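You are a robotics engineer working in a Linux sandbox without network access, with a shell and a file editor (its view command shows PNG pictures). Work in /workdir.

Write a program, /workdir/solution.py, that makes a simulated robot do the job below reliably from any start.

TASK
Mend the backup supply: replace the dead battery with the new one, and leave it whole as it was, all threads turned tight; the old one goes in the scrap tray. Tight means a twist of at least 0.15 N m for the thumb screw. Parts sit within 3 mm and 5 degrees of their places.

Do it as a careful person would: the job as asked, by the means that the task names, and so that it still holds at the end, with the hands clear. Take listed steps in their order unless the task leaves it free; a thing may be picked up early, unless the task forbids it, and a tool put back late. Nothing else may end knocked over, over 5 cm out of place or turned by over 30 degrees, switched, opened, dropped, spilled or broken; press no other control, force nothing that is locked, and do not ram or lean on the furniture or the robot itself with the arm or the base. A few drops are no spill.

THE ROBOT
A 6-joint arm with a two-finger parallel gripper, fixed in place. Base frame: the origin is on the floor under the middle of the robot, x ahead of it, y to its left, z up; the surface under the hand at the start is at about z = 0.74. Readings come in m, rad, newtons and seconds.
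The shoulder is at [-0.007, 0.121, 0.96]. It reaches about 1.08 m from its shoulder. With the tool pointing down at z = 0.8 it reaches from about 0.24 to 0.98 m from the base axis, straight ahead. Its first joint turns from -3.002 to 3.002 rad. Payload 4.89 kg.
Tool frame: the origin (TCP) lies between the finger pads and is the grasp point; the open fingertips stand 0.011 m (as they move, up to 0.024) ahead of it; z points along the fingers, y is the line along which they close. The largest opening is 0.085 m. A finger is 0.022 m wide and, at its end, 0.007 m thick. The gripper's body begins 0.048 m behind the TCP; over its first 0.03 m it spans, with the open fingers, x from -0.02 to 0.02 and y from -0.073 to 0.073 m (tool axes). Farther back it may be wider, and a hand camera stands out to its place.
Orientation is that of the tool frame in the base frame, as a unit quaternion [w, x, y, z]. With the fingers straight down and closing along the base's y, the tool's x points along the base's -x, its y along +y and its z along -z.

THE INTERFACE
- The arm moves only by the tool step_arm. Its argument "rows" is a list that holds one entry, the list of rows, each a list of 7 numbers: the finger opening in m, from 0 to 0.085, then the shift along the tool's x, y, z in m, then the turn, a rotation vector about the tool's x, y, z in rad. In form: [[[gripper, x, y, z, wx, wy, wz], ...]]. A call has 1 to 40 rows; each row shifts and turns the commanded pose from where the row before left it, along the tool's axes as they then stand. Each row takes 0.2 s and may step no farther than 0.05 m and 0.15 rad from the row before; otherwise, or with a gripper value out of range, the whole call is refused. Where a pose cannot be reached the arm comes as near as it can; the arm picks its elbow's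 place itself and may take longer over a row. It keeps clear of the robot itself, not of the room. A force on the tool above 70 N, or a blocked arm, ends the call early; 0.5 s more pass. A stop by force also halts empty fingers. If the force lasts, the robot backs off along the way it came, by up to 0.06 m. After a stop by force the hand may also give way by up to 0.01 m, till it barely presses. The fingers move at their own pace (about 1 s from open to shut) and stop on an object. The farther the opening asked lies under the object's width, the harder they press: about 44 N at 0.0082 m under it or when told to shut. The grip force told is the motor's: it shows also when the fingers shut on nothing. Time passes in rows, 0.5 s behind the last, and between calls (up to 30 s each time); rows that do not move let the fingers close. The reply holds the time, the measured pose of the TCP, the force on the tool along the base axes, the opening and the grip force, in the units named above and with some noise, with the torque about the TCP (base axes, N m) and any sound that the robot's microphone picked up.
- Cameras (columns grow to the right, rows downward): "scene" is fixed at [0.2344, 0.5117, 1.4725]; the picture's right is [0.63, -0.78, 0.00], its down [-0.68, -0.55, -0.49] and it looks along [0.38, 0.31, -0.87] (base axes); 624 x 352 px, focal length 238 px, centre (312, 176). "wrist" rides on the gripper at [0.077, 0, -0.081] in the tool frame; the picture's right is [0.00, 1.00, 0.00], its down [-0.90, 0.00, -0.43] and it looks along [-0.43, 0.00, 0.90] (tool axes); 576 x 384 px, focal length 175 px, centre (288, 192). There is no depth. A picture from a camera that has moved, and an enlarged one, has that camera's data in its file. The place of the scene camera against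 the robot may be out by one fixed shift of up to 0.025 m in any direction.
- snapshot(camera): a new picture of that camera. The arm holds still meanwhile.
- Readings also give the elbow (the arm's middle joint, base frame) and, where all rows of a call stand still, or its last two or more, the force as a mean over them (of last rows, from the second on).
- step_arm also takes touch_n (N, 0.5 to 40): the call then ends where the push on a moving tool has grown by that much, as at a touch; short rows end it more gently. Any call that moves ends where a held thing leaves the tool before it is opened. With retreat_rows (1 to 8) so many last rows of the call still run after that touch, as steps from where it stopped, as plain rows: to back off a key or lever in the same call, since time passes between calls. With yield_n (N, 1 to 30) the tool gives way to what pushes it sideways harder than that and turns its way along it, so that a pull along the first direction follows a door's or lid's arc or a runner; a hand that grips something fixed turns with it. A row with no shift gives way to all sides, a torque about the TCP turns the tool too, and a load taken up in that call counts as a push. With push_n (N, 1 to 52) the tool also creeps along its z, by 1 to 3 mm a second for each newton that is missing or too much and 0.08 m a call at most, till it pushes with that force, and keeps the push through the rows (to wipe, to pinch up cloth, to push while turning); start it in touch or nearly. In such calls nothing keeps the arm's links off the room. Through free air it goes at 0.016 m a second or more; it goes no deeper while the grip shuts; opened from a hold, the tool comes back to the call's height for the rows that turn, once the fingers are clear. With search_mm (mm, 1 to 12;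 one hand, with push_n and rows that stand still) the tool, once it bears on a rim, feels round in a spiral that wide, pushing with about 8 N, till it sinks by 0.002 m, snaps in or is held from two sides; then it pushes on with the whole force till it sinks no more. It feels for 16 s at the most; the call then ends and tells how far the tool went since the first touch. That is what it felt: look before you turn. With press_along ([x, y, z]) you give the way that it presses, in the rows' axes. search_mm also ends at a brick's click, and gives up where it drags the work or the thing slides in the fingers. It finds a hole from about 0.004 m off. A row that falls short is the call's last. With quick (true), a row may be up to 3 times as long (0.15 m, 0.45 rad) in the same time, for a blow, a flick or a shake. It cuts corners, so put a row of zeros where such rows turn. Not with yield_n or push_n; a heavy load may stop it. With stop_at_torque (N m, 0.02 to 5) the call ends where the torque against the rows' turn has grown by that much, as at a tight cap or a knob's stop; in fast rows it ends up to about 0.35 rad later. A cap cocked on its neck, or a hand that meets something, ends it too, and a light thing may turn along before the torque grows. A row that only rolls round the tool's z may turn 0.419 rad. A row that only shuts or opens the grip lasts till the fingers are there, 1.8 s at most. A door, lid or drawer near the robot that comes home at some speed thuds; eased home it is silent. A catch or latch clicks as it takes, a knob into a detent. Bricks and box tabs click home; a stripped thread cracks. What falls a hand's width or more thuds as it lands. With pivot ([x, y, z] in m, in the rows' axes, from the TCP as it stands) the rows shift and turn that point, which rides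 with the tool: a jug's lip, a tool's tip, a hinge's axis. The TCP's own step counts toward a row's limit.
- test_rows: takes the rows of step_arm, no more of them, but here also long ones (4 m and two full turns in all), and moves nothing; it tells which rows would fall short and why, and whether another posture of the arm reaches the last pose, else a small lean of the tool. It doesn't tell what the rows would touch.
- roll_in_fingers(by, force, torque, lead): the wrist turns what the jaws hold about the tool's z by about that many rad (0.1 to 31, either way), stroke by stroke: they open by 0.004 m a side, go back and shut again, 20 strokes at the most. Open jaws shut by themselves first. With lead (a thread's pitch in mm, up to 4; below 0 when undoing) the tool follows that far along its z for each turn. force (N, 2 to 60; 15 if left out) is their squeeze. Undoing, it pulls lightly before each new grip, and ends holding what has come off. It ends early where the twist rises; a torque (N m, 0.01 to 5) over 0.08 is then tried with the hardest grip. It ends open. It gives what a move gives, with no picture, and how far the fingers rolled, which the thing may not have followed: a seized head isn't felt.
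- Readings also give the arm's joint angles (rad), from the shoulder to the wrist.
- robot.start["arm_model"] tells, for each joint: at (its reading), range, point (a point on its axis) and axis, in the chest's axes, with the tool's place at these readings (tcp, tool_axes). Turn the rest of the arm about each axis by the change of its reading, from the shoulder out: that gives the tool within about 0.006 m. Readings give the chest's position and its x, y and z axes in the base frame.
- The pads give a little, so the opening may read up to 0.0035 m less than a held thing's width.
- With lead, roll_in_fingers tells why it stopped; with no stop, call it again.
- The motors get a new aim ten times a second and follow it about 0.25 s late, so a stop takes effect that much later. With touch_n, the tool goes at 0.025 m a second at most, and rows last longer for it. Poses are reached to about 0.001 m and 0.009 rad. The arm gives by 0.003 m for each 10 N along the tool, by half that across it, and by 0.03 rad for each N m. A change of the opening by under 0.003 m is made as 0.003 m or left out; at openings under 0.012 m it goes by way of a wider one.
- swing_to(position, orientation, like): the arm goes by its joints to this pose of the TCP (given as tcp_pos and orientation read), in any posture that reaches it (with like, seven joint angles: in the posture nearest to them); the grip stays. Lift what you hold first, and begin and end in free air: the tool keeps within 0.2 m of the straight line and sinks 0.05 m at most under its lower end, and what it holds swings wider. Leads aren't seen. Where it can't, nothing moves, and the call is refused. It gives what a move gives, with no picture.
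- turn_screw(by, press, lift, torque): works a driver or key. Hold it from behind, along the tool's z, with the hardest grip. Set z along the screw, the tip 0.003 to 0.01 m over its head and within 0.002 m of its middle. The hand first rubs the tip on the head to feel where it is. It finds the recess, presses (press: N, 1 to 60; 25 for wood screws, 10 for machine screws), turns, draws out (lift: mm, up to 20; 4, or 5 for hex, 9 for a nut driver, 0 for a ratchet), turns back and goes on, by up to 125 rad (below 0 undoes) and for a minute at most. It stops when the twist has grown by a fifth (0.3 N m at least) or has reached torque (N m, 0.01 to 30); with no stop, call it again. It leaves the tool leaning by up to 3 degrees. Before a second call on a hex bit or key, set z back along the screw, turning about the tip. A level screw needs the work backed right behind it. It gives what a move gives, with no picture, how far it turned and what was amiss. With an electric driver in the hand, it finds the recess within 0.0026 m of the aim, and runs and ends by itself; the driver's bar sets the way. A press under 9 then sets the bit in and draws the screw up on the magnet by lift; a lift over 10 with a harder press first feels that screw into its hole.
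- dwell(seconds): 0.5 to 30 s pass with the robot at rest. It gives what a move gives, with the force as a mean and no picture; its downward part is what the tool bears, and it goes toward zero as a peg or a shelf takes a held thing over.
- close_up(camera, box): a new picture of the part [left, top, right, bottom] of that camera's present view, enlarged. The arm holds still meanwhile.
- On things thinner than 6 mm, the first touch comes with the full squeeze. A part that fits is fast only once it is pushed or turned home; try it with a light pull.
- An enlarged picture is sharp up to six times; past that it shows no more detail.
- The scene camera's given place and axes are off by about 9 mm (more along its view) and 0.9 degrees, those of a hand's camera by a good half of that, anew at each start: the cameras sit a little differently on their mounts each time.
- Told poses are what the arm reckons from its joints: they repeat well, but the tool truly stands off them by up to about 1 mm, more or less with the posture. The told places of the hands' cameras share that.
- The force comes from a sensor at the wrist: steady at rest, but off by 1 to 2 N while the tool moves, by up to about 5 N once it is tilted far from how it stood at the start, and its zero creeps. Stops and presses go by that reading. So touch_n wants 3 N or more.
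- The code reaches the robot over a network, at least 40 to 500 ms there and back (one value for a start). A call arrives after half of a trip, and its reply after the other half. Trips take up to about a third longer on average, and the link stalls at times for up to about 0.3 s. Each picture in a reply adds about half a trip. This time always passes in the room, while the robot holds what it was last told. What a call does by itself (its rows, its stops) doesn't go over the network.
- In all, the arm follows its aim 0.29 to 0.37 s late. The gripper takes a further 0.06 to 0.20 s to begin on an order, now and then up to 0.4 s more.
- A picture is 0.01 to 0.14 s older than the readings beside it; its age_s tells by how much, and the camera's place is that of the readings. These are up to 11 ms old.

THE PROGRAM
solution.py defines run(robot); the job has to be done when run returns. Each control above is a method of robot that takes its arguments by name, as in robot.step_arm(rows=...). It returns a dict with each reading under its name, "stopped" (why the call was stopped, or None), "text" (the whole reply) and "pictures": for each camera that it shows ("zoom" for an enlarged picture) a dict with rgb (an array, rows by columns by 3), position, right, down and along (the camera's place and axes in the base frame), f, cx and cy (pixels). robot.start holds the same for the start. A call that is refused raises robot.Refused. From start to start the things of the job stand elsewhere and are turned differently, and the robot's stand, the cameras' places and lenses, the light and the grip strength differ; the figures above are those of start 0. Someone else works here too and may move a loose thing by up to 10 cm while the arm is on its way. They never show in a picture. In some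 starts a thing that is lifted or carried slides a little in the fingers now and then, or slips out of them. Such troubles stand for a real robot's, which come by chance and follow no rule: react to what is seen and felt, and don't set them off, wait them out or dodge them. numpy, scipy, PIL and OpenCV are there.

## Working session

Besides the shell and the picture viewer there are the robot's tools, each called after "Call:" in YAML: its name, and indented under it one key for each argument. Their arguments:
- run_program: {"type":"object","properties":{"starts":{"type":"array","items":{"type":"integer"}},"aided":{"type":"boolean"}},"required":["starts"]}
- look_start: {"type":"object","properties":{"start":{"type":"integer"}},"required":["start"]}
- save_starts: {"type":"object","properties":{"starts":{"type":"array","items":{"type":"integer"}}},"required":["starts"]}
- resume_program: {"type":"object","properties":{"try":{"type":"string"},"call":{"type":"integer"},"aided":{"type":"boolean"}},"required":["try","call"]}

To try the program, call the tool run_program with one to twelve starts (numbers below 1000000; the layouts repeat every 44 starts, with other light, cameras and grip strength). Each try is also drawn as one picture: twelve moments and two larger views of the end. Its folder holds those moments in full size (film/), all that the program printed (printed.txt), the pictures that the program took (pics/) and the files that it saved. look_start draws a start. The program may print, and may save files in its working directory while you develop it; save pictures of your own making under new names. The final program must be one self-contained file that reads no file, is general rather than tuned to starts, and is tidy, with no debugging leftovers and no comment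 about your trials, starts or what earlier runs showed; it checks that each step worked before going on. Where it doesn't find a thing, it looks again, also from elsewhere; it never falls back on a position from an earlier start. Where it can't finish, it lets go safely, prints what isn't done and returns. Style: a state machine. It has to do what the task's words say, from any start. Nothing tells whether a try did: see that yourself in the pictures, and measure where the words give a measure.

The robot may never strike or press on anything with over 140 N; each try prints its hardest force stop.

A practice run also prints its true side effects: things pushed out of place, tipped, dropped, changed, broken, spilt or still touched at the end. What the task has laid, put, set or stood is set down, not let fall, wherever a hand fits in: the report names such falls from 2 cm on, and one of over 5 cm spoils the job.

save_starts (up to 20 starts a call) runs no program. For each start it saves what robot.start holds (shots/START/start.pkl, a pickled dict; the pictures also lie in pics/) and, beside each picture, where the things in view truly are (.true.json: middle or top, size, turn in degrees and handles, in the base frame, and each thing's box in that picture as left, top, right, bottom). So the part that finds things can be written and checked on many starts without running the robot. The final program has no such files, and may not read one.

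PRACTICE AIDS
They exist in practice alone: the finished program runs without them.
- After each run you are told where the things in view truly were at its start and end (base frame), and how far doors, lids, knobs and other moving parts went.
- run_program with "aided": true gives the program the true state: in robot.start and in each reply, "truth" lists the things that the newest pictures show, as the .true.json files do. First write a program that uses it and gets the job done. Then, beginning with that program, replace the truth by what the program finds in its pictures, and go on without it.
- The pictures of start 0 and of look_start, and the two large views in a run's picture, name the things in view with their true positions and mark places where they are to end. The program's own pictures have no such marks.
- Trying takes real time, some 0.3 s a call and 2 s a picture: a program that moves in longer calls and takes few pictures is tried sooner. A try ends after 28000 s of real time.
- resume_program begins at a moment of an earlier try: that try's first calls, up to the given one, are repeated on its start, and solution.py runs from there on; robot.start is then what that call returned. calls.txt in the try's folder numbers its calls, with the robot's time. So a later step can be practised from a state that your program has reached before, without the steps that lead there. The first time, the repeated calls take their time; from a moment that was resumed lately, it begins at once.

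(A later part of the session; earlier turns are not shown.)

```bash
cd /workdir && ls . src dev runs && cat src/a_geometry.py src/b_shapes.py
```

```text
.:
dev
mk.sh
mont.py
pics
runs
shots
solution.py
src
start0

dev:
cal0.pkl
cal0b.pkl
geom0.py
lib0.py
m1.py
m2.py
m3.py
m4.py
t.py
t1.py
v0.py

runs:
002_start0
003_start0
004_start0
005_start0
006_start0
007_start0
008_start0
009_start0
010_start0
011_start0
011_start1
011_start10
011_start3
011_start7
011_start9

src:
a_geometry.py
b_shapes.py
c_vision.py
"""Change the battery of the backup supply.

The job is a state machine (class Job). Parts are found by fitting their edges and
colours to pictures of the wrist camera, which is first calibrated on the closed unit.
Lengths are in mm, angles in rad, and a pose is a 4 x 4 matrix. The bench frame lies on
the job board under the middle of the unit: x along the unit away from the screw,
y towards the leaflet, z up.
"""
import functools
import itertools
from collections import namedtuple

import cv2
import numpy as np
from scipy.spatial.transform import Rotation

DEG = np.pi / 180
X, Y, Z = np.eye(3)


# ---------------------------------------------------------------- geometry

def frame(rotation=None, position=(0, 0, 0)):
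    pose = np.eye(4)
    if rotation is not None:
        pose[:3, :3] = rotation
    pose[:3, 3] = position
    return pose


def shift(x=0.0, y=0.0, z=0.0):
    return frame(None, (x, y, z))


def turn(vector):
    return frame(Rotation.from_rotvec(vector).as_matrix())


def turn_about(point, vector):
    return shift(*point) @ turn(vector) @ shift(*-np.asarray(point))


def inverse(pose):
    return frame(pose[:3, :3].T, -pose[:3, :3].T @ pose[:3, 3])


def moved(pose, points):
    return np.asarray(points, float) @ pose[:3, :3].T + pose[:3, 3]


def length(vectors):
    return np.linalg.norm(vectors, axis=-1)


def unit(vectors):
    return vectors / (length(vectors)[..., None] + 1e-9)


def turn_between(first, second):
    """The rotation vector, in the outer frame, that turns one pose into the other."""
    return Rotation.from_matrix(second[:3, :3] @ first[:3, :3].T).as_rotvec()


def apart(first, second):
    """Distance and angle between two poses."""
    return length(first[:3, 3] - second[:3, 3]), length(turn_between(first, second))


def heading(pose):
    return np.arctan2(pose[1, 0], pose[0, 0])


def slant(vector):
    """Angle of a unit vector from straight up."""
    return np.arccos(np.clip(vector[2], -1, 1))


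def aligning(source, target):
    """The shortest turn that takes one unit vector to another."""
    axis = np.cross(source, target)
    if length(axis) < 1e-6:
        axis = np.cross(source, Y if abs(source[1]) < 0.9 else X)
    return unit(axis) * np.arccos(np.clip(source @ target, -1, 1))


def ramp(values, low, high):
    return np.clip((values - low) / (high - low), 0, 1)


def directions(count):
    """Unit vectors spread evenly over the sphere."""
    heights = 1 - (2 * np.arange(count) + 1) / count
    angles = np.arange(count) * np.pi * (3 - 5 ** 0.5)
    radii = np.sqrt(1 - heights ** 2)
    return np.c_[radii * np.cos(angles), radii * np.sin(angles), heights]


def disc(centre, radius, step):
    """The points of a square grid that lie in a disc."""
    line = np.arange(-int(radius / step), int(radius / step) + 1) * step
    points = np.stack(np.meshgrid(line, line), -1).reshape(-1, 2)
    return points[length(points) <= radius] + np.asarray(centre)[:2]


def nudged(poses, values, axes=np.eye(3)):
    """Poses shifted, and turned about their own origins, by six values along the axes."""
    values = np.asarray(values, float)
    result = np.array(np.broadcast_to(poses, (*values.shape[:-1], 4, 4)))
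    turns = Rotation.from_rotvec(values[..., 3:] @ axes.T).as_matrix()
    result[..., :3, :3] = turns @ result[..., :3, :3]
    result[..., :3, 3] += values[..., :3] @ axes.T
    return result


# ---------------------------------------------------------------- shapes

COLOURS = ("orange", "red", "green", "blue", "light", "grey", "dark")
VIEWPOINTS = directions(200)
TEMPLATE_EDGES, TEMPLATE_SPOTS = 60, 20


class Solid:
    """A convex upright prism; the outline runs anticlockwise."""

    def __init__(self, outline, bottom, top, colour=None, rounding=0.0):
        outline = np.array(outline, float)
        self.colour, self.rounding = colour, rounding
        sides = np.roll(outline, -1, 0) - outline
        self.sides = unit(np.c_[sides[:, 1], -sides[:, 0], np.zeros(len(sides))])
        self.normals = np.vstack([self.sides, -Z, Z])
        self.offsets = np.r_[(self.sides[:, :2] * outline).sum(1), -bottom, top]
        self.corners = np.array([[*xy, z] for z in (bottom, top) for xy in outline])

    def edges(self):
        """Each edge as: ends, the two faces' normals, rounding, whether it is a crease."""
        count = len(self.sides)
        sharp = self.rounding < 0.8
        low, high = self.corners[:count], self.corners[count:]
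        for i, side in enumerate(self.sides):
            j = (i + 1) % count
            yield low[i], low[j], side, -Z, self.rounding, sharp
            yield high[i], high[j], side, Z, self.rounding, sharp
            yield low[j], high[j], side, self.sides[j], self.rounding, sharp and count == 4

    def faces(self):
        """Top, bottom and four sides, each as four corners and its normal."""
        count = len(self.sides)
        for i in range(0, count, count // 4):
            j = (i + 1) % count
            yield self.corners[[i, j, j + count, i + count]], self.sides[i]
        yield self.corners[:count:count // 4], -Z
        yield self.corners[count::count // 4], Z


def box(x, y, z, colour=None, rounding=0.0):
    """A box; x and y are ranges, or whole widths about zero."""
    (x0, x1), (y0, y1) = ((-v / 2, v / 2) if np.isscalar(v) else sorted(v) for v in (x, y))
    return Solid([(x0, y0), (x1, y0), (x1, y1), (x0, y1)], *z, colour, rounding)


def cylinder(centre, radius, z, colour=None):
    angles = np.arange(20) * 18 * DEG
    return Solid(np.c_[np.cos(angles), np.sin(angles)] * radius + centre, *z, colour)


class Print:
    """A rectangle printed on a face; the coordinate that is no range names the face."""

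    def __init__(self, x, y, z, outward, colour=None):
        spans = [(v,) if np.isscalar(v) else v for v in (x, y, z)]
        self.corners = np.array(list(itertools.product(*spans)), float)[[0, 1, 3, 2]]
        self.outward, self.colour = outward, colour

    def edges(self):
        for start, end in zip(self.corners, np.roll(self.corners, -1, 0)):
            yield start, end, self.outward, self.outward, 0.0, True

    def faces(self):
        yield self.corners, self.outward

    def covers(self, point):
        return np.all((point > self.corners.min(0) - 1) & (point < self.corners.max(0) + 1))


class Bodies:
    """Solids at their poses, for tests of distance and sight."""

    def __init__(self, placed):
        normals = [solid.normals @ pose[:3, :3].T for solid, pose in placed]
        self.normals = np.vstack(normals)
        self.offsets = np.concatenate([solid.offsets + turned @ pose[:3, 3]
                                       for (solid, pose), turned in zip(placed, normals)])
        sizes = [len(turned) for turned in normals]
        self.skins = np.repeat([0.15 + 0.45 * solid.rounding for solid, _ in placed], sizes)
        self.starts = np.cumsum([0, *sizes[:-1]])
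        self.corners = [moved(pose, solid.corners) for solid, pose in placed]

    def distances(self, points):
        """How far each point lies outside each solid; below zero inside."""
        return np.maximum.reduceat(points @ self.normals.T - self.offsets, self.starts, -1)

    def first_hits(self, eye, points):
        """The share of the way from the eye to each point at which a solid is met."""
        rates = ((points - eye) @ self.normals.T).astype(np.float32)
        rates[np.abs(rates) < 1e-6] = 1e-6
        crossings = (self.offsets - self.skins - self.normals @ eye).astype(np.float32) / rates
        enters = np.maximum.reduceat(np.where(rates < 0, crossings, 0), self.starts, 1)
        leaves = np.minimum.reduceat(np.where(rates > 0, crossings, np.inf), self.starts, 1)
        return np.where((enters > 0) & (enters < leaves), enters, 1e6).min(1)

    def _relief(self):
        relief = np.full((1000, 1000), TABLE_Z, np.float32)
        for corners in sorted(self.corners, key=lambda c: c[:, 2].max()):
            hull = cv2.convexHull(np.round(corners[:, :2] / 1.5 + 500).astype(np.int32))
            cv2.fillConvexPoly(relief, hull, float(corners[:, 2].max()))
        return relief

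    def heights(self, places):
        """The highest surface at each x, y."""
        cells = np.clip(places[..., :2] / 1.5 + 500.5, 0, 999).astype(np.int32)
        return self._relief[cells[..., 1], cells[..., 0]]


class Shape:
    """A rigid thing made of solids and prints, sampled along its edges and on its faces."""

    def __init__(self, solids, prints=(), spacing=3.0):
        self.solids = list(solids)
        self.bodies = Bodies(self.at(np.eye(4)))
        self.corners = np.vstack(self.bodies.corners)
        self.radius = length(self.corners).max()
        self._sample_edges([*self.solids, *prints], spacing)
        self._sample_faces(prints)

    def at(self, pose):
        return [(solid, pose) for solid in self.solids]

    def _buried(self, points, owner):
        others = [solid is not owner for solid in self.solids]
        return (self.bodies.distances(points)[..., others] < 0).any(-1)

    def _sample_edges(self, pieces, spacing):
        rows, wire = [], [self.corners]
        for piece in pieces:
            for start, end, first, second, rounding, crease in piece.edges():
                count = max(1, round(length(end - start) / spacing))
                points = start + np.outer((np.arange(count) + 0.5) / count, end - start)
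                if isinstance(piece, Solid):
                    wire.append(points)
                    one, other, both = (self._buried(points + 0.2 * step, piece) for step
                                        in (first - second, second - first, first + second))
                    points = points[~(one & other) & (both | ~(one | other))]
                rows += [(point - rounding * (first + second), unit(end - start),
                          first, second, rounding, crease) for point in points]
        (self.points, self.tangents, self.first, self.second, self.rounding,
         self.crease) = map(np.array, zip(*rows))
        self.wire = np.vstack(wire)

    def _sample_faces(self, prints):
        spots, normals, colours = [], [], []
        for piece in (p for p in (*self.solids, *prints) if p.colour):
            printed = isinstance(piece, Print)
            for corners, normal in piece.faces():
                middle = corners.mean(0)
                for point in middle + (corners - middle) * (0.7 if printed else 0.6):
                    if printed or not (self._buried(point + 0.2 * normal, piece)
                                       or any(p.covers(point) for p in prints)):
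                        spots.append(point)
                        normals.append(normal)
                        colours.append(COLOURS.index(piece.colour))
        self.spots, self.spot_normals = np.reshape(spots, (-1, 3)), np.reshape(normals, (-1, 3))
        self.spot_colours = np.array(colours, int)

    def outline_from(self, eye):
        """Places and directions of the edge samples that show from an eye in the own frame."""
        rays = eye - self.points
        first, second = (rays * self.first).sum(1) > 0, (rays * self.second).sum(1) > 0
        index = np.flatnonzero(np.where(self.crease, first | second, first ^ second))
        outward = unit(np.cross(self.tangents[index], rays[index]))
        outward *= np.sign((outward * (self.first + self.second)[index]).sum(1))[:, None]
        points = self.points[index] + self.rounding[index, None] * outward
        shown = self.bodies.first_hits(eye, points) >= 1
        return points[shown], self.tangents[index[shown]]

    def spots_from(self, eye):
        """Places and colours of the face samples that show from an eye in the own frame."""
        facing = (unit(eye - self.spots) * self.spot_normals).sum(1) > 0.25
        shown = facing & (self.bodies.first_hits(eye, self.spots) >= 1)
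        return self.spots[shown], self.spot_colours[shown]

    def templates(self):
        """Equally many edge and face samples for each of the viewpoints."""
        def thinned(arrays, count):
            index = (np.arange(count) * 0.618034 % 1 * len(arrays[0])).astype(int)
            return [array[index] for array in arrays]

        rows = [thinned(self.outline_from(eye), TEMPLATE_EDGES)
                + thinned(self.spots_from(eye), TEMPLATE_SPOTS)
                for eye in VIEWPOINTS * (150 + 1.5 * self.radius)]
        return [np.array(column, np.float32) for column in zip(*rows)]


# ---------------------------------------------------------------- the things of the job

TABLE_Z = -12.0
BOARD_ABOVE_FLOOR = 752.0

# Where the pads can take a part: closing direction, point between them, width.
Pinch = namedtuple("Pinch", "axis point width")


class Part:
    """A loose thing. The first pinch is the one it is fitted by, the first rest is upright.

    home is its pose in the bench frame, rests are the own directions that point up when
    it lies still, and folds tells how often it repeats in a turn about its own z.
    """

    def __init__(self, name, shape, home, pinches, rests, folds=1):
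        self.name, self.shape, self.home = name, shape, home
        self.pinches, self.rests, self.folds = pinches, unit(np.array(rests, float)), folds

    def twins(self, pose):
        """The poses in which the part looks the same."""
        return [pose @ turn(Z * 2 * np.pi * i / self.folds) for i in range(self.folds)]

    def off(self, pose, target):
        """Distance and angle from the nearest twin of a target."""
        return min((apart(pose, twin) for twin in self.twins(target)), key=lambda d: d[1])


def battery(name, label):
    shape = Shape(
        [box(97, 43, (-26, 26), "grey", 0.5),
         *(box((-38.6, -37.4), (9.6 * s, 14.4 * s), (26, 32.5)) for s in (1, -1))],
        [Print((-21, 13), (-11, 11), 26.1, Z, label),
         Print((-42.5, -33.5), (7, 17), 26.1, Z, "blue"),
         Print((-42.5, -33.5), (-17, -7), 26.1, Z, "red"),
         *(Print((-42, 42), 21.6 * s, (3, 22), Y * s) for s in (1, -1))])
    pinches = [Pinch(Y, (-3, 0, 14.5), 43), Pinch(Y, (0, 0, 0), 43), Pinch(Z, (0, 0, 0), 52)]
    return Part(name, shape, shift(28, 0, 31), pinches, [Z, -Z, X, -X, Y, -Y])


DEAD, NEW = battery("dead battery", "red"), battery("new battery", "green")
LINK = Part(
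    "terminal link",
    Shape([box(46, 38, (-7.75, 7.75), "orange", 1.4),
           box((-16, -8), 24, (-15.75, -7.75), "orange")],
          [Print((11, 16.8), (11.9, 14.3), 7.85, Z, "dark"),
           Print((11, 16.8), (-11.2, -10), 7.85, Z),
           Print((13.3, 14.5), (-13.5, -7.7), 7.85, Z)], 2),
    shift(-24, 0, 64.75),
    [Pinch(Y, (0, 0, 1), 38), Pinch(X, (0, 0, 0), 46), Pinch(Z, (8, 0, 0), 15.5)],
    [(-0.258, 0, 1), -Z, X, -X, Y, -Y])
CLAMP = Part(
    "battery clamp",
    Shape([box(64, 16, (-0.5, 3.7), "light"), box(36, 16, (3.6, 14.4), "light", 1.8),
           *(box((28 * s, 32 * s), 16, (-21, -0.4)) for s in (1, -1))], spacing=2),
    shift(52, 0, 58) @ turn(Z * -90 * DEG),
    [Pinch(Y, (0, 0, 8.5), 16), Pinch(X, (0, 0, -4), 64)],
    [Z, -Z, X, -X, Y, -Y], folds=2)
COVER = Part(
    "cover",
    Shape([box(180.4, 96.4, (-25, 25), "light"), box((-23, 47), 16, (22, 39.5), rounding=2)],
          spacing=4),
    shift(0, 0, 57), [Pinch(Y, (0, 0, 33.5), 16)], [Z, -Z, Y, -Y])
SCREW = Part(
    "thumb screw",
    Shape([cylinder((0, 0), 12.1, (-5.5, 6), "dark"), cylinder((0, 0), 2.5, (-20, -5.5))],
          spacing=2),
    shift(-70, 0, 90), [Pinch(Y, (0, 0, 0.5), 24)], [Z, -Z, X, (1, 0, 0.66)], folds=36)
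TRAY = Part(
    "scrap tray",
    Shape([box(150, 110, (-15, -11), "red"),
           *(box(150, (52 * s, 55 * s), (-11, 15)) for s in (1, -1)),
           *(box((72 * s, 75 * s), 104, (-11, 15), "red") for s in (1, -1))], spacing=5),
    shift(-245, 80, 15), [], [Z], folds=2)

SCREW_IN_COVER = inverse(COVER.home) @ SCREW.home
BOARD = box(680, (-150, 170), (TABLE_Z, 0), "grey")
CLOSED_UNIT = [box(180, 96, (0, 32), "dark"), box(180.4, 96.4, (32, 82), "light"),
               cylinder((-70, 0), 12.1, (84.5, 96), "dark")]
STATION = Shape([BOARD, *CLOSED_UNIT[:2], box((-320, -170), (25, 135), (0, 30), "red")],
                [Print((-77, -63), (-7, 7), 96, Z, "dark")], spacing=12)
GAUGE = Shape([BOARD, *CLOSED_UNIT], spacing=6)
FIXTURES = [(solid, np.eye(4)) for solid in (
    box(1400, 1400, (-60, TABLE_Z)), BOARD, box(180, 96, (0, 5)),
    *(box(180, (22.5 * s, 48 * s), (5, 32)) for s in (1, -1)),
    *(box(173, (22.5 * s, 44.5 * s), (32, 36)) for s in (1, -1)),
    *(box((41.5, 62.5), (25.5 * s, 34 * s), (36, 44)) for s in (1, -1)),
    box((-90, -21.5), 45, (5, 36)), box((77.5, 90), 45, (5, 36)),
    box((-43, -29.5), 29, (36, 57)), box((-75.5, -64.5), 11, (36, 78)),
    box((-80, -55), (-36, -25), (36, 50)), box((-81, -50), (14, 37), (36, 60)),
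    box((-71, -57), (11, 37), (36, 66)))]
LEAFLET = (box(480, (0, 150), (0, 300)), shift(0, 182, TABLE_Z) @ turn(X * -25 * DEG))


def fingertip(gap):
    """How far the fingertips stand ahead of the tool's origin."""
    return np.sqrt(57.15 ** 2 - (gap / 2 - 5.5) ** 2) - 32.75


@functools.cache
def hand(gap, with_camera=True):
    """The gripper in the tool frame, at an opening in whole mm."""
    tip, inner = fingertip(gap), gap / 2
    solids = [box(40, 80, (-80, -48)), box(76, 90, (-160, -80))]
    for s in (1, -1):
        solids += [box(22, (s * inner, s * (inner + 7.5)), (tip - 38, tip)),
                   box(16, (s * (inner + 7), s * (inner + 15)), (tip - 38, tip - 11)),
                   box(38, (s * inner, s * (inner + 31)), (tip - 62, tip - 36)),
                   box(40, (s * 6, s * (inner + 31)), (-80, tip - 62))]
    if with_camera:
        solids.append(box((38, 112), 54, (-120, -62)))
    return Shape(solids, spacing=5)
```

```bash
cd /workdir && cat src/c_vision.py dev/t.py dev/t1.py dev/lib0.py mk.sh
```

```text
# ---------------------------------------------------------------- vision

BINS = 8
FREE = np.array([20, 20, 20, 20 * DEG, 20 * DEG, 20 * DEG])
FLAT = np.array([20, 20, 0.3, 0.1 * DEG, 0.1 * DEG, 20 * DEG])
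PINCHED = np.array([8, 0.5, 5, 0.1 * DEG, 3 * DEG, 0.4 * DEG])

Match = namedtuple("Match", "quality pose")


class View:
    """One picture with its camera."""

    def __init__(self, picture):
        self.rgb = cv2.GaussianBlur(np.asarray(picture["rgb"], np.float32), (0, 0), 1.0)
        self.size = np.array(self.rgb.shape[1::-1])
        self.focal, self.centre = picture["f"], (picture["cx"] - 0.5, picture["cy"] - 0.5)
        axes = np.c_[picture["right"], picture["down"], picture["along"]]
        self.told = frame(Rotation.from_matrix(axes).as_matrix(),
                          np.asarray(picture["position"]) * 1000)
        self.slopes = [cv2.Sobel(self.rgb, cv2.CV_32F, *way, scale=1 / 8)
                       for way in ((1, 0), (0, 1))]
        self.grain = 0.5 + 1.5 * np.median(length(self.slopes[0][::3, ::3]))
        self.matrix = self.eye = self.screens = None
        self._maps = {}

    def projection(self, bench, lens):
        """The 3 x 4 matrix from the bench frame to pixels; lens corrects the told camera."""
        camera = inverse(bench) @ self.told @ shift(*lens[:3]) @ turn(lens[3:6])
        focal = self.focal * (1 + lens[6])
        inner = [[focal, 0, self.centre[0]], [0, focal, self.centre[1]], [0, 0, 1]]
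        return inner @ inverse(camera)[:3]

    def place(self, bench, lens):
        self.matrix = self.projection(bench, lens)
        self.eye = -np.linalg.solve(self.matrix[:, :3], self.matrix[:, 3])

    def millimetre(self, point):
        """How many pixels a millimetre measures at a point."""
        return self.focal / max(self.matrix[2] @ [*point, 1], 50)

    def shows(self, points, matrix=None):
        """Which points lie in the picture with nothing known before them."""
        matrix = self.matrix if matrix is None else matrix
        pixels = projected(matrix, points)
        inside = np.all((pixels > 2) & (pixels < self.size - 3), -1)
        ahead = points @ matrix[2, :3] + matrix[2, 3] > 10
        short = 1 - 2.5 / length(points - self.eye)
        return inside & ahead & (self.screens.first_hits(self.eye, points) > short)

    def depths(self):
        """The depth of the known things at every fourth pixel."""
        columns, rows = np.meshgrid(*(np.arange(1.5, n + 2, 4) for n in self.size))
        pixels = np.stack([columns, rows, np.ones_like(rows)], -1).reshape(-1, 3)
        rays = pixels @ np.linalg.inv(self.matrix[:, :3]).T
        return self.screens.first_hits(self.eye, self.eye + rays).reshape(rows.shape)

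    def colours(self):
        """For each of COLOURS, how well each pixel agrees with it."""
        hue, saturation, value = cv2.split(cv2.cvtColor(self.rgb / 255, cv2.COLOR_RGB2HSV))
        saturation = saturation * value / (value + 0.03)
        vivid, plain = ramp(saturation, 0.25, 0.45), ramp(saturation, 0.5, 0.35)
        relative = value / np.clip(np.median(value), 0.25, 0.7)

        def near(middle, width):
            return vivid * ramp(np.abs((hue - middle + 180) % 360 - 180), width + 7, width)

        return np.array([near(24, 11), near(358, 11), near(135, 30), near(225, 20),
                         plain * ramp(relative, 0.75, 1.25), plain * ramp(relative, 1.8, 1.2),
                         ramp(relative, 0.85, 0.5)], np.float32)

    def maps(self, slack):
        """Edge strength by direction, spread over slack pixels, and then the colours."""
        slack = int(np.clip(round(slack), 1, 16))
        if slack not in self._maps:
            across, down = self.slopes
            cosine, sine = (across ** 2 - down ** 2).sum(-1), 2 * (across * down).sum(-1)
            power = np.hypot(cosine, sine) + 1e-6
            strength = np.maximum(np.sqrt(power) - 1.5 * self.grain, 0)
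            strength /= strength + 4
            kernel = cv2.getStructuringElement(cv2.MORPH_ELLIPSE, (2 * slack - 1,) * 2)
            layers = []
            for angle in np.arange(BINS) * 2 * np.pi / BINS:
                agreement = -(cosine * np.cos(angle) + sine * np.sin(angle)) / power
                layer = (strength * ramp(agreement, 0.6, 0.9)).astype(np.float32)
                layers.append(cv2.GaussianBlur(cv2.dilate(layer, kernel), (0, 0), 0.6 * slack))
            self._maps[slack] = np.concatenate([layers, self.colours]).astype(np.float16)
        return self._maps[slack]

    def edges_near(self, pixels, normals, reach):
        """Offset and strength of the likeliest edge along each normal."""
        steps = np.arange(-int(reach) - 2, int(reach) + 3)
        lines = pixels[:, None] + steps[:, None] * normals[:, None]
        tangents = normals[:, None, ::-1] * [-1, 1]
        across, down = (sum(cv2.remap(slope, (lines + k * tangents).astype(np.float32), None,
                                      cv2.INTER_LINEAR) for k in (-2, 0, 2)) / 3
                        for slope in self.slopes)
        nx, ny = normals.T[:, :, None, None]
        slopes = length(nx * across + ny * down)
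        askew = length(ny * across - nx * down)[:, 1:-1]
        before, here, after = slopes[:, :-2], slopes[:, 1:-1], slopes[:, 2:]
        bend = np.minimum(before - 2 * here + after, -1e-6)
        offsets = steps[1:-1] + np.clip(0.5 * (before - after) / bend, -0.5, 0.5)
        excess = np.maximum(here - self.grain, 0)
        peaks = (here >= before) & (here > after) & (askew < 0.5 * here)
        strengths = np.where(peaks, excess / (excess + 3), 0)
        best = (strengths * np.exp(-(offsets / reach) ** 2)).argmax(1)
        rows = np.arange(len(best))
        return offsets[rows, best], strengths[rows, best]


def projected(matrix, points):
    scaled = points @ matrix[:, :3].T + matrix[:, 3]
    return scaled[..., :2] / np.maximum(scaled[..., 2:], 1)


def outline(shape, pose, view, matrix):
    """The shape's edge samples that show: own places and directions, pixels, normals."""
    points, tangents = shape.outline_from(moved(inverse(pose), view.eye))
    shown = view.shows(moved(pose, points), matrix)
    points, tangents = points[shown], tangents[shown]
    pixels = projected(matrix @ pose, points)
    along = unit(projected(matrix @ pose, points + 0.1 * tangents) - pixels)
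    return points, tangents, pixels, along[:, ::-1] * [-1, 1]


def adjust(shape, views, model, spreads, reaches):
    """The values at which the shape's edges lie best on those in the pictures.

    model(values) gives the shape's pose and each view's projection; spreads tell how far
    each value is expected to be from zero, reaches how many mm each round looks for edges.
    """
    values = np.zeros(len(spreads))
    for reach in reaches:
        pose, matrices = model(values * spreads)
        varied = [model((values + step) * spreads) for step in np.eye(len(values)) * 1e-4]
        blocks = []
        for i, (view, matrix) in enumerate(zip(views, matrices)):
            points, _, pixels, normals = outline(shape, pose, view, matrix)
            if len(points):
                span = np.clip(reach * view.millimetre(pose[:3, 3]), 2.5, 45)
                rates = [((projected(m[i] @ p, points) - pixels) * normals).sum(1) * 1e4
                         for p, m in varied]
                blocks.append(np.c_[(*view.edges_near(pixels, normals, span),
                                     np.full(len(points), span / 3), *rates)])
        if not blocks:
            break
        table = np.vstack(blocks)
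        (offsets, strengths, scales), rates = table[:, :3].T, table[:, 3:]
        change = np.zeros(len(values))
        for softness in (9, 3, 1, 1, 1):
            weights = 0.3 * strengths / (softness * scales ** 2 + (offsets - rates @ change) ** 2)
            change = np.linalg.solve(rates.T @ (rates * weights[:, None]) + np.eye(len(values)),
                                     rates.T @ (weights * offsets) - values)
        values = values + change
    return values * spreads


def fitted(shape, pose, views, spreads=FREE, axes=np.eye(3), reach=3.0):
    """The match of a shape near a pose."""
    matrices = [view.matrix for view in views]
    values = adjust(shape, views, lambda v: (nudged(pose, v, axes), matrices), spreads,
                    np.geomspace(reach, 0.7, 5))
    pose = nudged(pose, values, axes)
    qualities = [quality(shape, pose, view) for view in views]
    return Match((np.mean(qualities) + min(qualities)) / 2, pose)


def quality(shape, pose, view):
    """From 0 to 1: how much of the shape's edges and colours a picture shows at a pose."""
    points, tangents, pixels, normals = outline(shape, pose, view, view.matrix)
    spots, colours = shape.spots_from(moved(inverse(pose), view.eye))
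    shown = view.shows(moved(pose, spots))
    if not len(points) or not shown.any():
        return 0.0
    slack = max(1.2, 0.45 * view.millimetre(pose[:3, 3]))
    offsets, strengths = view.edges_near(pixels, normals, 2 * slack)
    hits = ramp(strengths, 0, 0.45) * ramp(np.abs(offsets), 1.6 * slack, 0.6 * slack)
    ways = np.abs(tangents).argmax(1)
    edges = np.average(hits, weights=np.bincount(ways)[ways] ** -0.4)
    columns, rows = np.round(projected(view.matrix @ pose, spots[shown])).astype(int).T
    colours = colours[shown]
    colour = np.average(view.colours[colours, rows, columns],
                        weights=np.bincount(colours)[colours] ** -0.5)
    enough = ramp(len(points) / len(shape.points), 0.02, 0.15)
    return float(edges * (0.3 + 0.7 * colour) * enough)


def rough_scores(shape, poses, view, slack, share=1.0):
    """A quick score for each of many poses that forgives slack mm; share thins the samples."""
    edge_count, spot_count = int(TEMPLATE_EDGES * share), int(TEMPLATE_SPOTS * share)
    points, tangents, spots, colours = shape.templates
    samples = np.concatenate([points[:, :edge_count], spots[:, :spot_count]], 1)
    weights = np.repeat([0.6 / edge_count, 0.4 / spot_count], [edge_count, spot_count])
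    maps = view.maps(slack * view.millimetre(np.median(poses[:, :3, 3], 0)))
    scores = []
    for batch in np.array_split(poses.astype(np.float32), len(poses) // 2000 + 1):
        eyes = np.einsum("nij,ni->nj", batch[:, :3, :3], view.eye - batch[:, :3, 3])
        aspect = (eyes @ VIEWPOINTS.T).argmax(1)
        matrices = (view.matrix.astype(np.float32) @ batch).transpose(0, 2, 1)
        scaled = samples[aspect] @ matrices[:, :3] + matrices[:, None, 3]
        depths = np.maximum(scaled[..., 2], 1)
        u, v = scaled[..., 0] / depths, scaled[..., 1] / depths
        steps = tangents[aspect, :edge_count] @ matrices[:, :3]
        angles = np.arctan2(steps[..., 1] - v[:, :edge_count] * steps[..., 2],
                            steps[..., 0] - u[:, :edge_count] * steps[..., 2])
        layers = np.c_[np.round(angles * (BINS / np.pi)).astype(np.int32) % BINS,
                       colours[aspect, :spot_count].astype(np.int32)]
        columns = np.clip(u + 0.5, 0, view.size[0] - 1).astype(np.int32)
        rows = np.clip(v + 0.5, 0, view.size[1] - 1).astype(np.int32)
        shown = ((np.abs(columns - u) < 1) & (np.abs(rows - v) < 1)
                 & (depths * 0.97 < view.depths[rows // 4, columns // 4]))
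        scores.append(np.where(shown, maps[layers, rows, columns], np.float32(0.25)) @ weights)
    return np.concatenate(scores)


def leaders(shape, poses, scores, count, distance):
    """Indices of the best poses that differ by more than a distance at the shape's rim."""
    order = np.argsort(-scores)[:60 * count]
    marks = np.c_[poses[order, :3, 3], poses[order, :3, :3].reshape(-1, 9) * shape.radius / 2]
    chosen = []
    while len(order) and len(chosen) < count:
        chosen.append(order[0])
        distinct = length(marks - marks[0]) > distance
        order, marks = order[distinct], marks[distinct]
    return np.array(chosen, int)


def best_matches(shape, batches, views, step, spreads=FREE, axes=np.eye(3), count=10):
    """Sift batches of poses that lie step mm apart, and fit the best of them."""
    def score(poses, slack):
        return sum(rough_scores(shape, poses, view, slack) for view in views)

    kept = []
    for poses in batches:
        first = rough_scores(shape, poses, views[-1], 0.7 * step, 0.3)
        kept.append(poses[np.argsort(-first)[:40 + len(poses) // 40]])
    poses = np.concatenate(kept)
    poses = poses[leaders(shape, poses, score(poses, 0.7 * step), 16 * count, 1.5 * step)]
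    random = np.random.default_rng(0)
    for size, keep in ((0.7, 12), (0.6, 8), (0.5, 4), (0.35, 2), (0.25, 1)):
        widths = np.minimum(np.repeat([1, 1.5 / shape.radius], 3) * size * step, spreads)
        changes = random.normal(size=(len(poses), 50, 6)) * widths
        changes[:, 0] = 0
        tried = nudged(np.repeat(poses, 50, 0), changes.reshape(-1, 6), axes)
        scores = score(tried, (0.5 if size > 0.4 else 0.25) * step).reshape(-1, 50)
        poses = tried[np.arange(len(poses)) * 50 + scores.argmax(1)]
        poses = poses[leaders(shape, poses, scores.max(1), keep * count, step)]
    matches = [fitted(shape, pose, views, spreads, axes, max(2, step / 2)) for pose in poses]
    return sorted(matches, key=lambda match: -match.quality)


def lying_poses(part, ups, places, step, ground):
    """Batches of poses of a part let down on the ground, with each of some directions up."""
    wire = part.shape.wire[::len(part.shape.wire) // 60 + 1]
    for up in ups:
        span = 2 * np.pi / (part.folds if abs(up[2]) > 0.999 else 1)
        count = int(np.ceil(span * part.shape.radius / (1.3 * step)))
        for angle in np.arange(count) * span / count:
            turned = turn(Z * angle) @ turn(aligning(up, Z))
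            points = moved(turned, wire).astype(np.float32)
            points[:, 2] += moved(turned, part.shape.corners)[:, 2].min() - points[:, 2].min()
            poses = np.repeat([turned], len(places), 0)
            poses[:, :2, 3] = places
            under = ground.heights(places[:, None].astype(np.float32) + 0.85 * points[:, :2])
            poses[:, 2, 3] = (under - points[:, 2]).max(1)
            yield poses


def find_station(view, places, angles):
    """The best match of the board with unit and tray, over places and headings."""
    level = nudged(np.eye(4), np.c_[places, np.zeros((len(places), 4))])
    batches = (level @ turn(Z * angle) for angle in angles)
    spreads = np.array([30, 30, 10, 0.7 * DEG, 0.7 * DEG, 10 * DEG])
    return best_matches(STATION, batches, [view], 20, spreads)[0]


import glob,json,pickle,time,sys
from PIL import Image
for _f in sorted(glob.glob('/workdir/src/*.py')): exec(compile(open(_f).read(),_f,'exec'))
np.set_printoptions(precision=2,suppress=True,linewidth=200)
def readlog(fn):
    f=open(fn,'rb');out=[]
    while 1:
        try: n,k,r=pickle.load(f)
        except Exception: return out
        for p in r.get('pictures',{}).values(): p['rgb']=cv2.imdecode(p['rgb'],1)
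        out.append((n,k,r))
def toolpose(r):
    q=list(r['orientation']);return frame(Rotation.from_quat(q[1:]+q[:1]).as_matrix(),np.array(r['tcp_pos'])*1000)
def draw(view,items):
    im=np.clip(view.rgb,0,255).astype(np.uint8).copy()
    for (sh,T),col in zip(items,((0,255,0),(255,0,255),(0,200,255),(255,255,0))):
        for u in outline(sh,T,view,view.matrix)[2]: cv2.circle(im,tuple(int(a) for a in np.round(u*16)),16,col,-1,cv2.LINE_AA,4)
    return im
def sheet(ims,n=3,fn='/workdir/pics/m.png',size=(576,384)):
    ims=[cv2.resize(np.asarray(d,np.uint8),size,interpolation=cv2.INTER_AREA) for d in ims]
    while len(ims)%n: ims.append(ims[0]*0)
    Image.fromarray(np.vstack([np.hstack(ims[i:i+n]) for i in range(0,len(ims),n)])).save(fn)
def desc(T): return f"{np.round(T[:3,3],1)} yaw {heading(T)/DEG:.1f} up {np.round(T[2,:3],3)}"
exec(open('/workdir/dev/t.py').read())
B=shift(z=752)
for i in range(20):
    d=pickle.load(open(f'shots/{i}/start.pkl','rb'))
    c=[t for t in json.load(open(f'shots/{i}/pics/000_scene.true.json'))['things'] if t['name']=='supply cover'][0]['centre']
    s=f'{i}'
    for cam in ('scene','wrist'):
        t0=time.time()
        v=View(d['pictures'][cam]); v.place(B,np.zeros(7)); v.screens=Bodies(hand(85,False).at(inverse(B)@toolpose(d)))
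        pl=disc((0,0),1050,20); pl=pl[(length(pl)>300)]; P=np.c_[pl,np.zeros(len(pl))]; px=projected(v.matrix,P); pl=pl[np.all((px>0)&(px<v.size),1)]
        m=find_station(v,pl,np.arange(0,360,4)*DEG)
        s+=f" | {cam} q {m.quality:.2f} err {np.round(m.pose[:3,3]-[c[0]*1000,c[1]*1000,0])} {heading(m.pose)/DEG:.1f} {time.time()-t0:.1f}s"
    print(s)
import numpy as np, pickle, os, time
from scipy.spatial.transform import Rotation as Rot
np.set_printoptions(precision=4,suppress=True,linewidth=200)
def q2R(q): return Rot.from_quat([q[1],q[2],q[3],q[0]]).as_matrix()
def Rz(a): return Rot.from_rotvec([0,0,a]).as_matrix()
def down(a):
    "tool down, tool x (camera side) pointing at heading a"
    return Rz(a)@np.diag([1.,-1,-1])
class X:
    def __init__(s,robot,U=None,g=None):
        s.r=robot; s.last=robot.start; s.g=g if g is not None else 0.085; s.T={}
        s.note(robot.start)
        if 'tcp_pos' not in s.last: s.last=robot.dwell(seconds=0.5)
        if U is None:
            c=s.T['supply cover']['centre']; U=(c[0],c[1])
        s.o=np.array([U[0],U[1],0.752]); s.RU=Rz(np.radians(-45))
    def note(s,r):
        if 'tcp_pos' in r: s.last=r
        t=r.get('truth')
        if t:
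            if isinstance(t,dict): t=t.get('things',t)
            for x in t: s.T[x['name']]=x
        return r
    def W(s,p): return s.o+s.RU@(np.array(p,float)/1000)
    def L(s,p): return s.RU.T@(np.array(p)-s.o)*1000
    def O(s,deg): return s.RU@down(np.radians(deg))
    @property
    def p(s): return np.array(s.last['tcp_pos'])
    @property
    def R(s): return q2R(s.last['orientation'])
    def show(s,tag,r=None):
        r=r or s.last
        R=s.RU.T@s.R
        extra=[l[:110] for l in r['text'].split('\n') if l.split(':')[0] not in ('t','tcp_pos','orientation','force','moment','finger_gap','gripper_force','joint angles','elbow','chest position','chest axes',"joints allow a turn about the tool's z of")]
        print(f"#{s.r._n if False else ''}{tag} t={r['t']} p={np.round(s.L(s.p),1)} yaw={np.degrees(np.arctan2(R[1,0],R[0,0])):.1f} z={np.round(R[:2,2],3)} F={np.round(s.RU.T@r['force'],1)} M={np.round(s.RU.T@r['moment'],2)} gap={r['finger_gap']*1000:.1f} gf={r['gripper_force']} j6={r['joint angles'][-1]}",extra)
    def rows(s,P,R,g,step=0.04,turn=0.14):
        p0,R0=s.p,s.R
        w=Rot.from_matrix(R0.T@R).as_rotvec()
        n=int(max(1,np.ceil(np.linalg.norm(P-p0)/step),np.ceil(np.linalg.norm(w)/turn)))
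        out=[];Rc=R0
        for i in range(n):
            out.append([g,*(Rc.T@(P-p0)/n),*(w/n)]);Rc=Rc@Rot.from_rotvec(w/n).as_matrix()
        return [[float(v) for v in r] for r in out]
    def go(s,p,deg=None,g=None,step=40,tag='go',R=None,hold=0,**kw):
        if g is not None: s.g=g/1000
        if R is None: R=s.R if deg is None else s.O(deg)
        rows=s.rows(s.W(p),R,s.g,step/1000)+[[s.g,0,0,0,0,0,0]]*hold
        s.note(s.r.step_arm(rows=[rows],**kw)); s.show(tag); return s.last
    def grip(s,g,n=1,**kw):
        s.g=g/1000
        s.note(s.r.step_arm(rows=[[[s.g,0,0,0,0,0,0]]*n],**kw)); s.show('grip'); return s.last
    def call(s,name,**kw):
        r=s.note(getattr(s.r,name)(**kw)); s.show(name,r); return r
    def snap(s,c='wrist'): return s.note(s.r.snapshot(camera=c))
    def zoom(s,p,half,c='wrist'):
        "close-up round unit point p (mm) with half-height in mm"
        if c=='wrist':
            R=s.R; pos=s.p+R@[.077,0,-.081]; A=np.array([R@[0,1,0],R@[-.903,0,-.43],R@[-.43,0,.903]]); f,cx,cy=175.3,288,192
        else:
            if not hasattr(s,'sc'): s.sc=s.snap('scene')['pictures']['scene']
            k=s.sc; pos=k['position'];A=np.array([k['right'],k['down'],k['along']]);f,cx,cy=k['f'],k['cx'],k['cy']
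        v=A@(s.W(p)-pos);u=cx+f*v[0]/v[2];w=cy+f*v[1]/v[2];h=min(f*half/1000/v[2],cy);b=h*cx/cy
        u=np.clip(u,b,2*cx-b);w=np.clip(w,h,2*cy-h)
        return s.note(s.r.close_up(camera=c,box=[float(u-b),float(w-h),float(u+b),float(w+h)]))
    def truth(s,*names):
        for n,t in s.T.items():
            if names and not any(k in n for k in names): continue
            c=t.get('centre',t.get('top'))
            print('   T',n,np.round(s.L(c),1),t.get('size'),'yaw',t.get('yaw',0)+45,'tilt',t.get('tilt'),np.round((np.array(t.get('foot_top_z',[0,0]))-.752)*1000),{k:v for k,v in t.items() if k not in('name','centre','size','yaw','tilt','foot_top_z','box','top')})
class Log:
    "wraps the robot and keeps every reply"
    def __init__(s,robot):
        s.robot=robot; s.start=robot.start; s.Refused=robot.Refused; s.f=open('log.pkl','wb'); s.put('start',{},robot.start)
    def put(s,n,k,r):
        import cv2
        r=dict(r); r['pictures']={c:dict(p,rgb=cv2.imencode('.png',np.asarray(p['rgb'],np.uint8))[1]) for c,p in r.get('pictures',{}).items()}
        pickle.dump((n,k,r),s.f); s.f.flush()
    def __getattr__(s,n):
        def call(**k):
            r=getattr(s.robot,n)(**k); s.put(n,k,r); return r
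        return call
#!/bin/bash
cat /workdir/dev/lib0.py - > /workdir/solution.py
```

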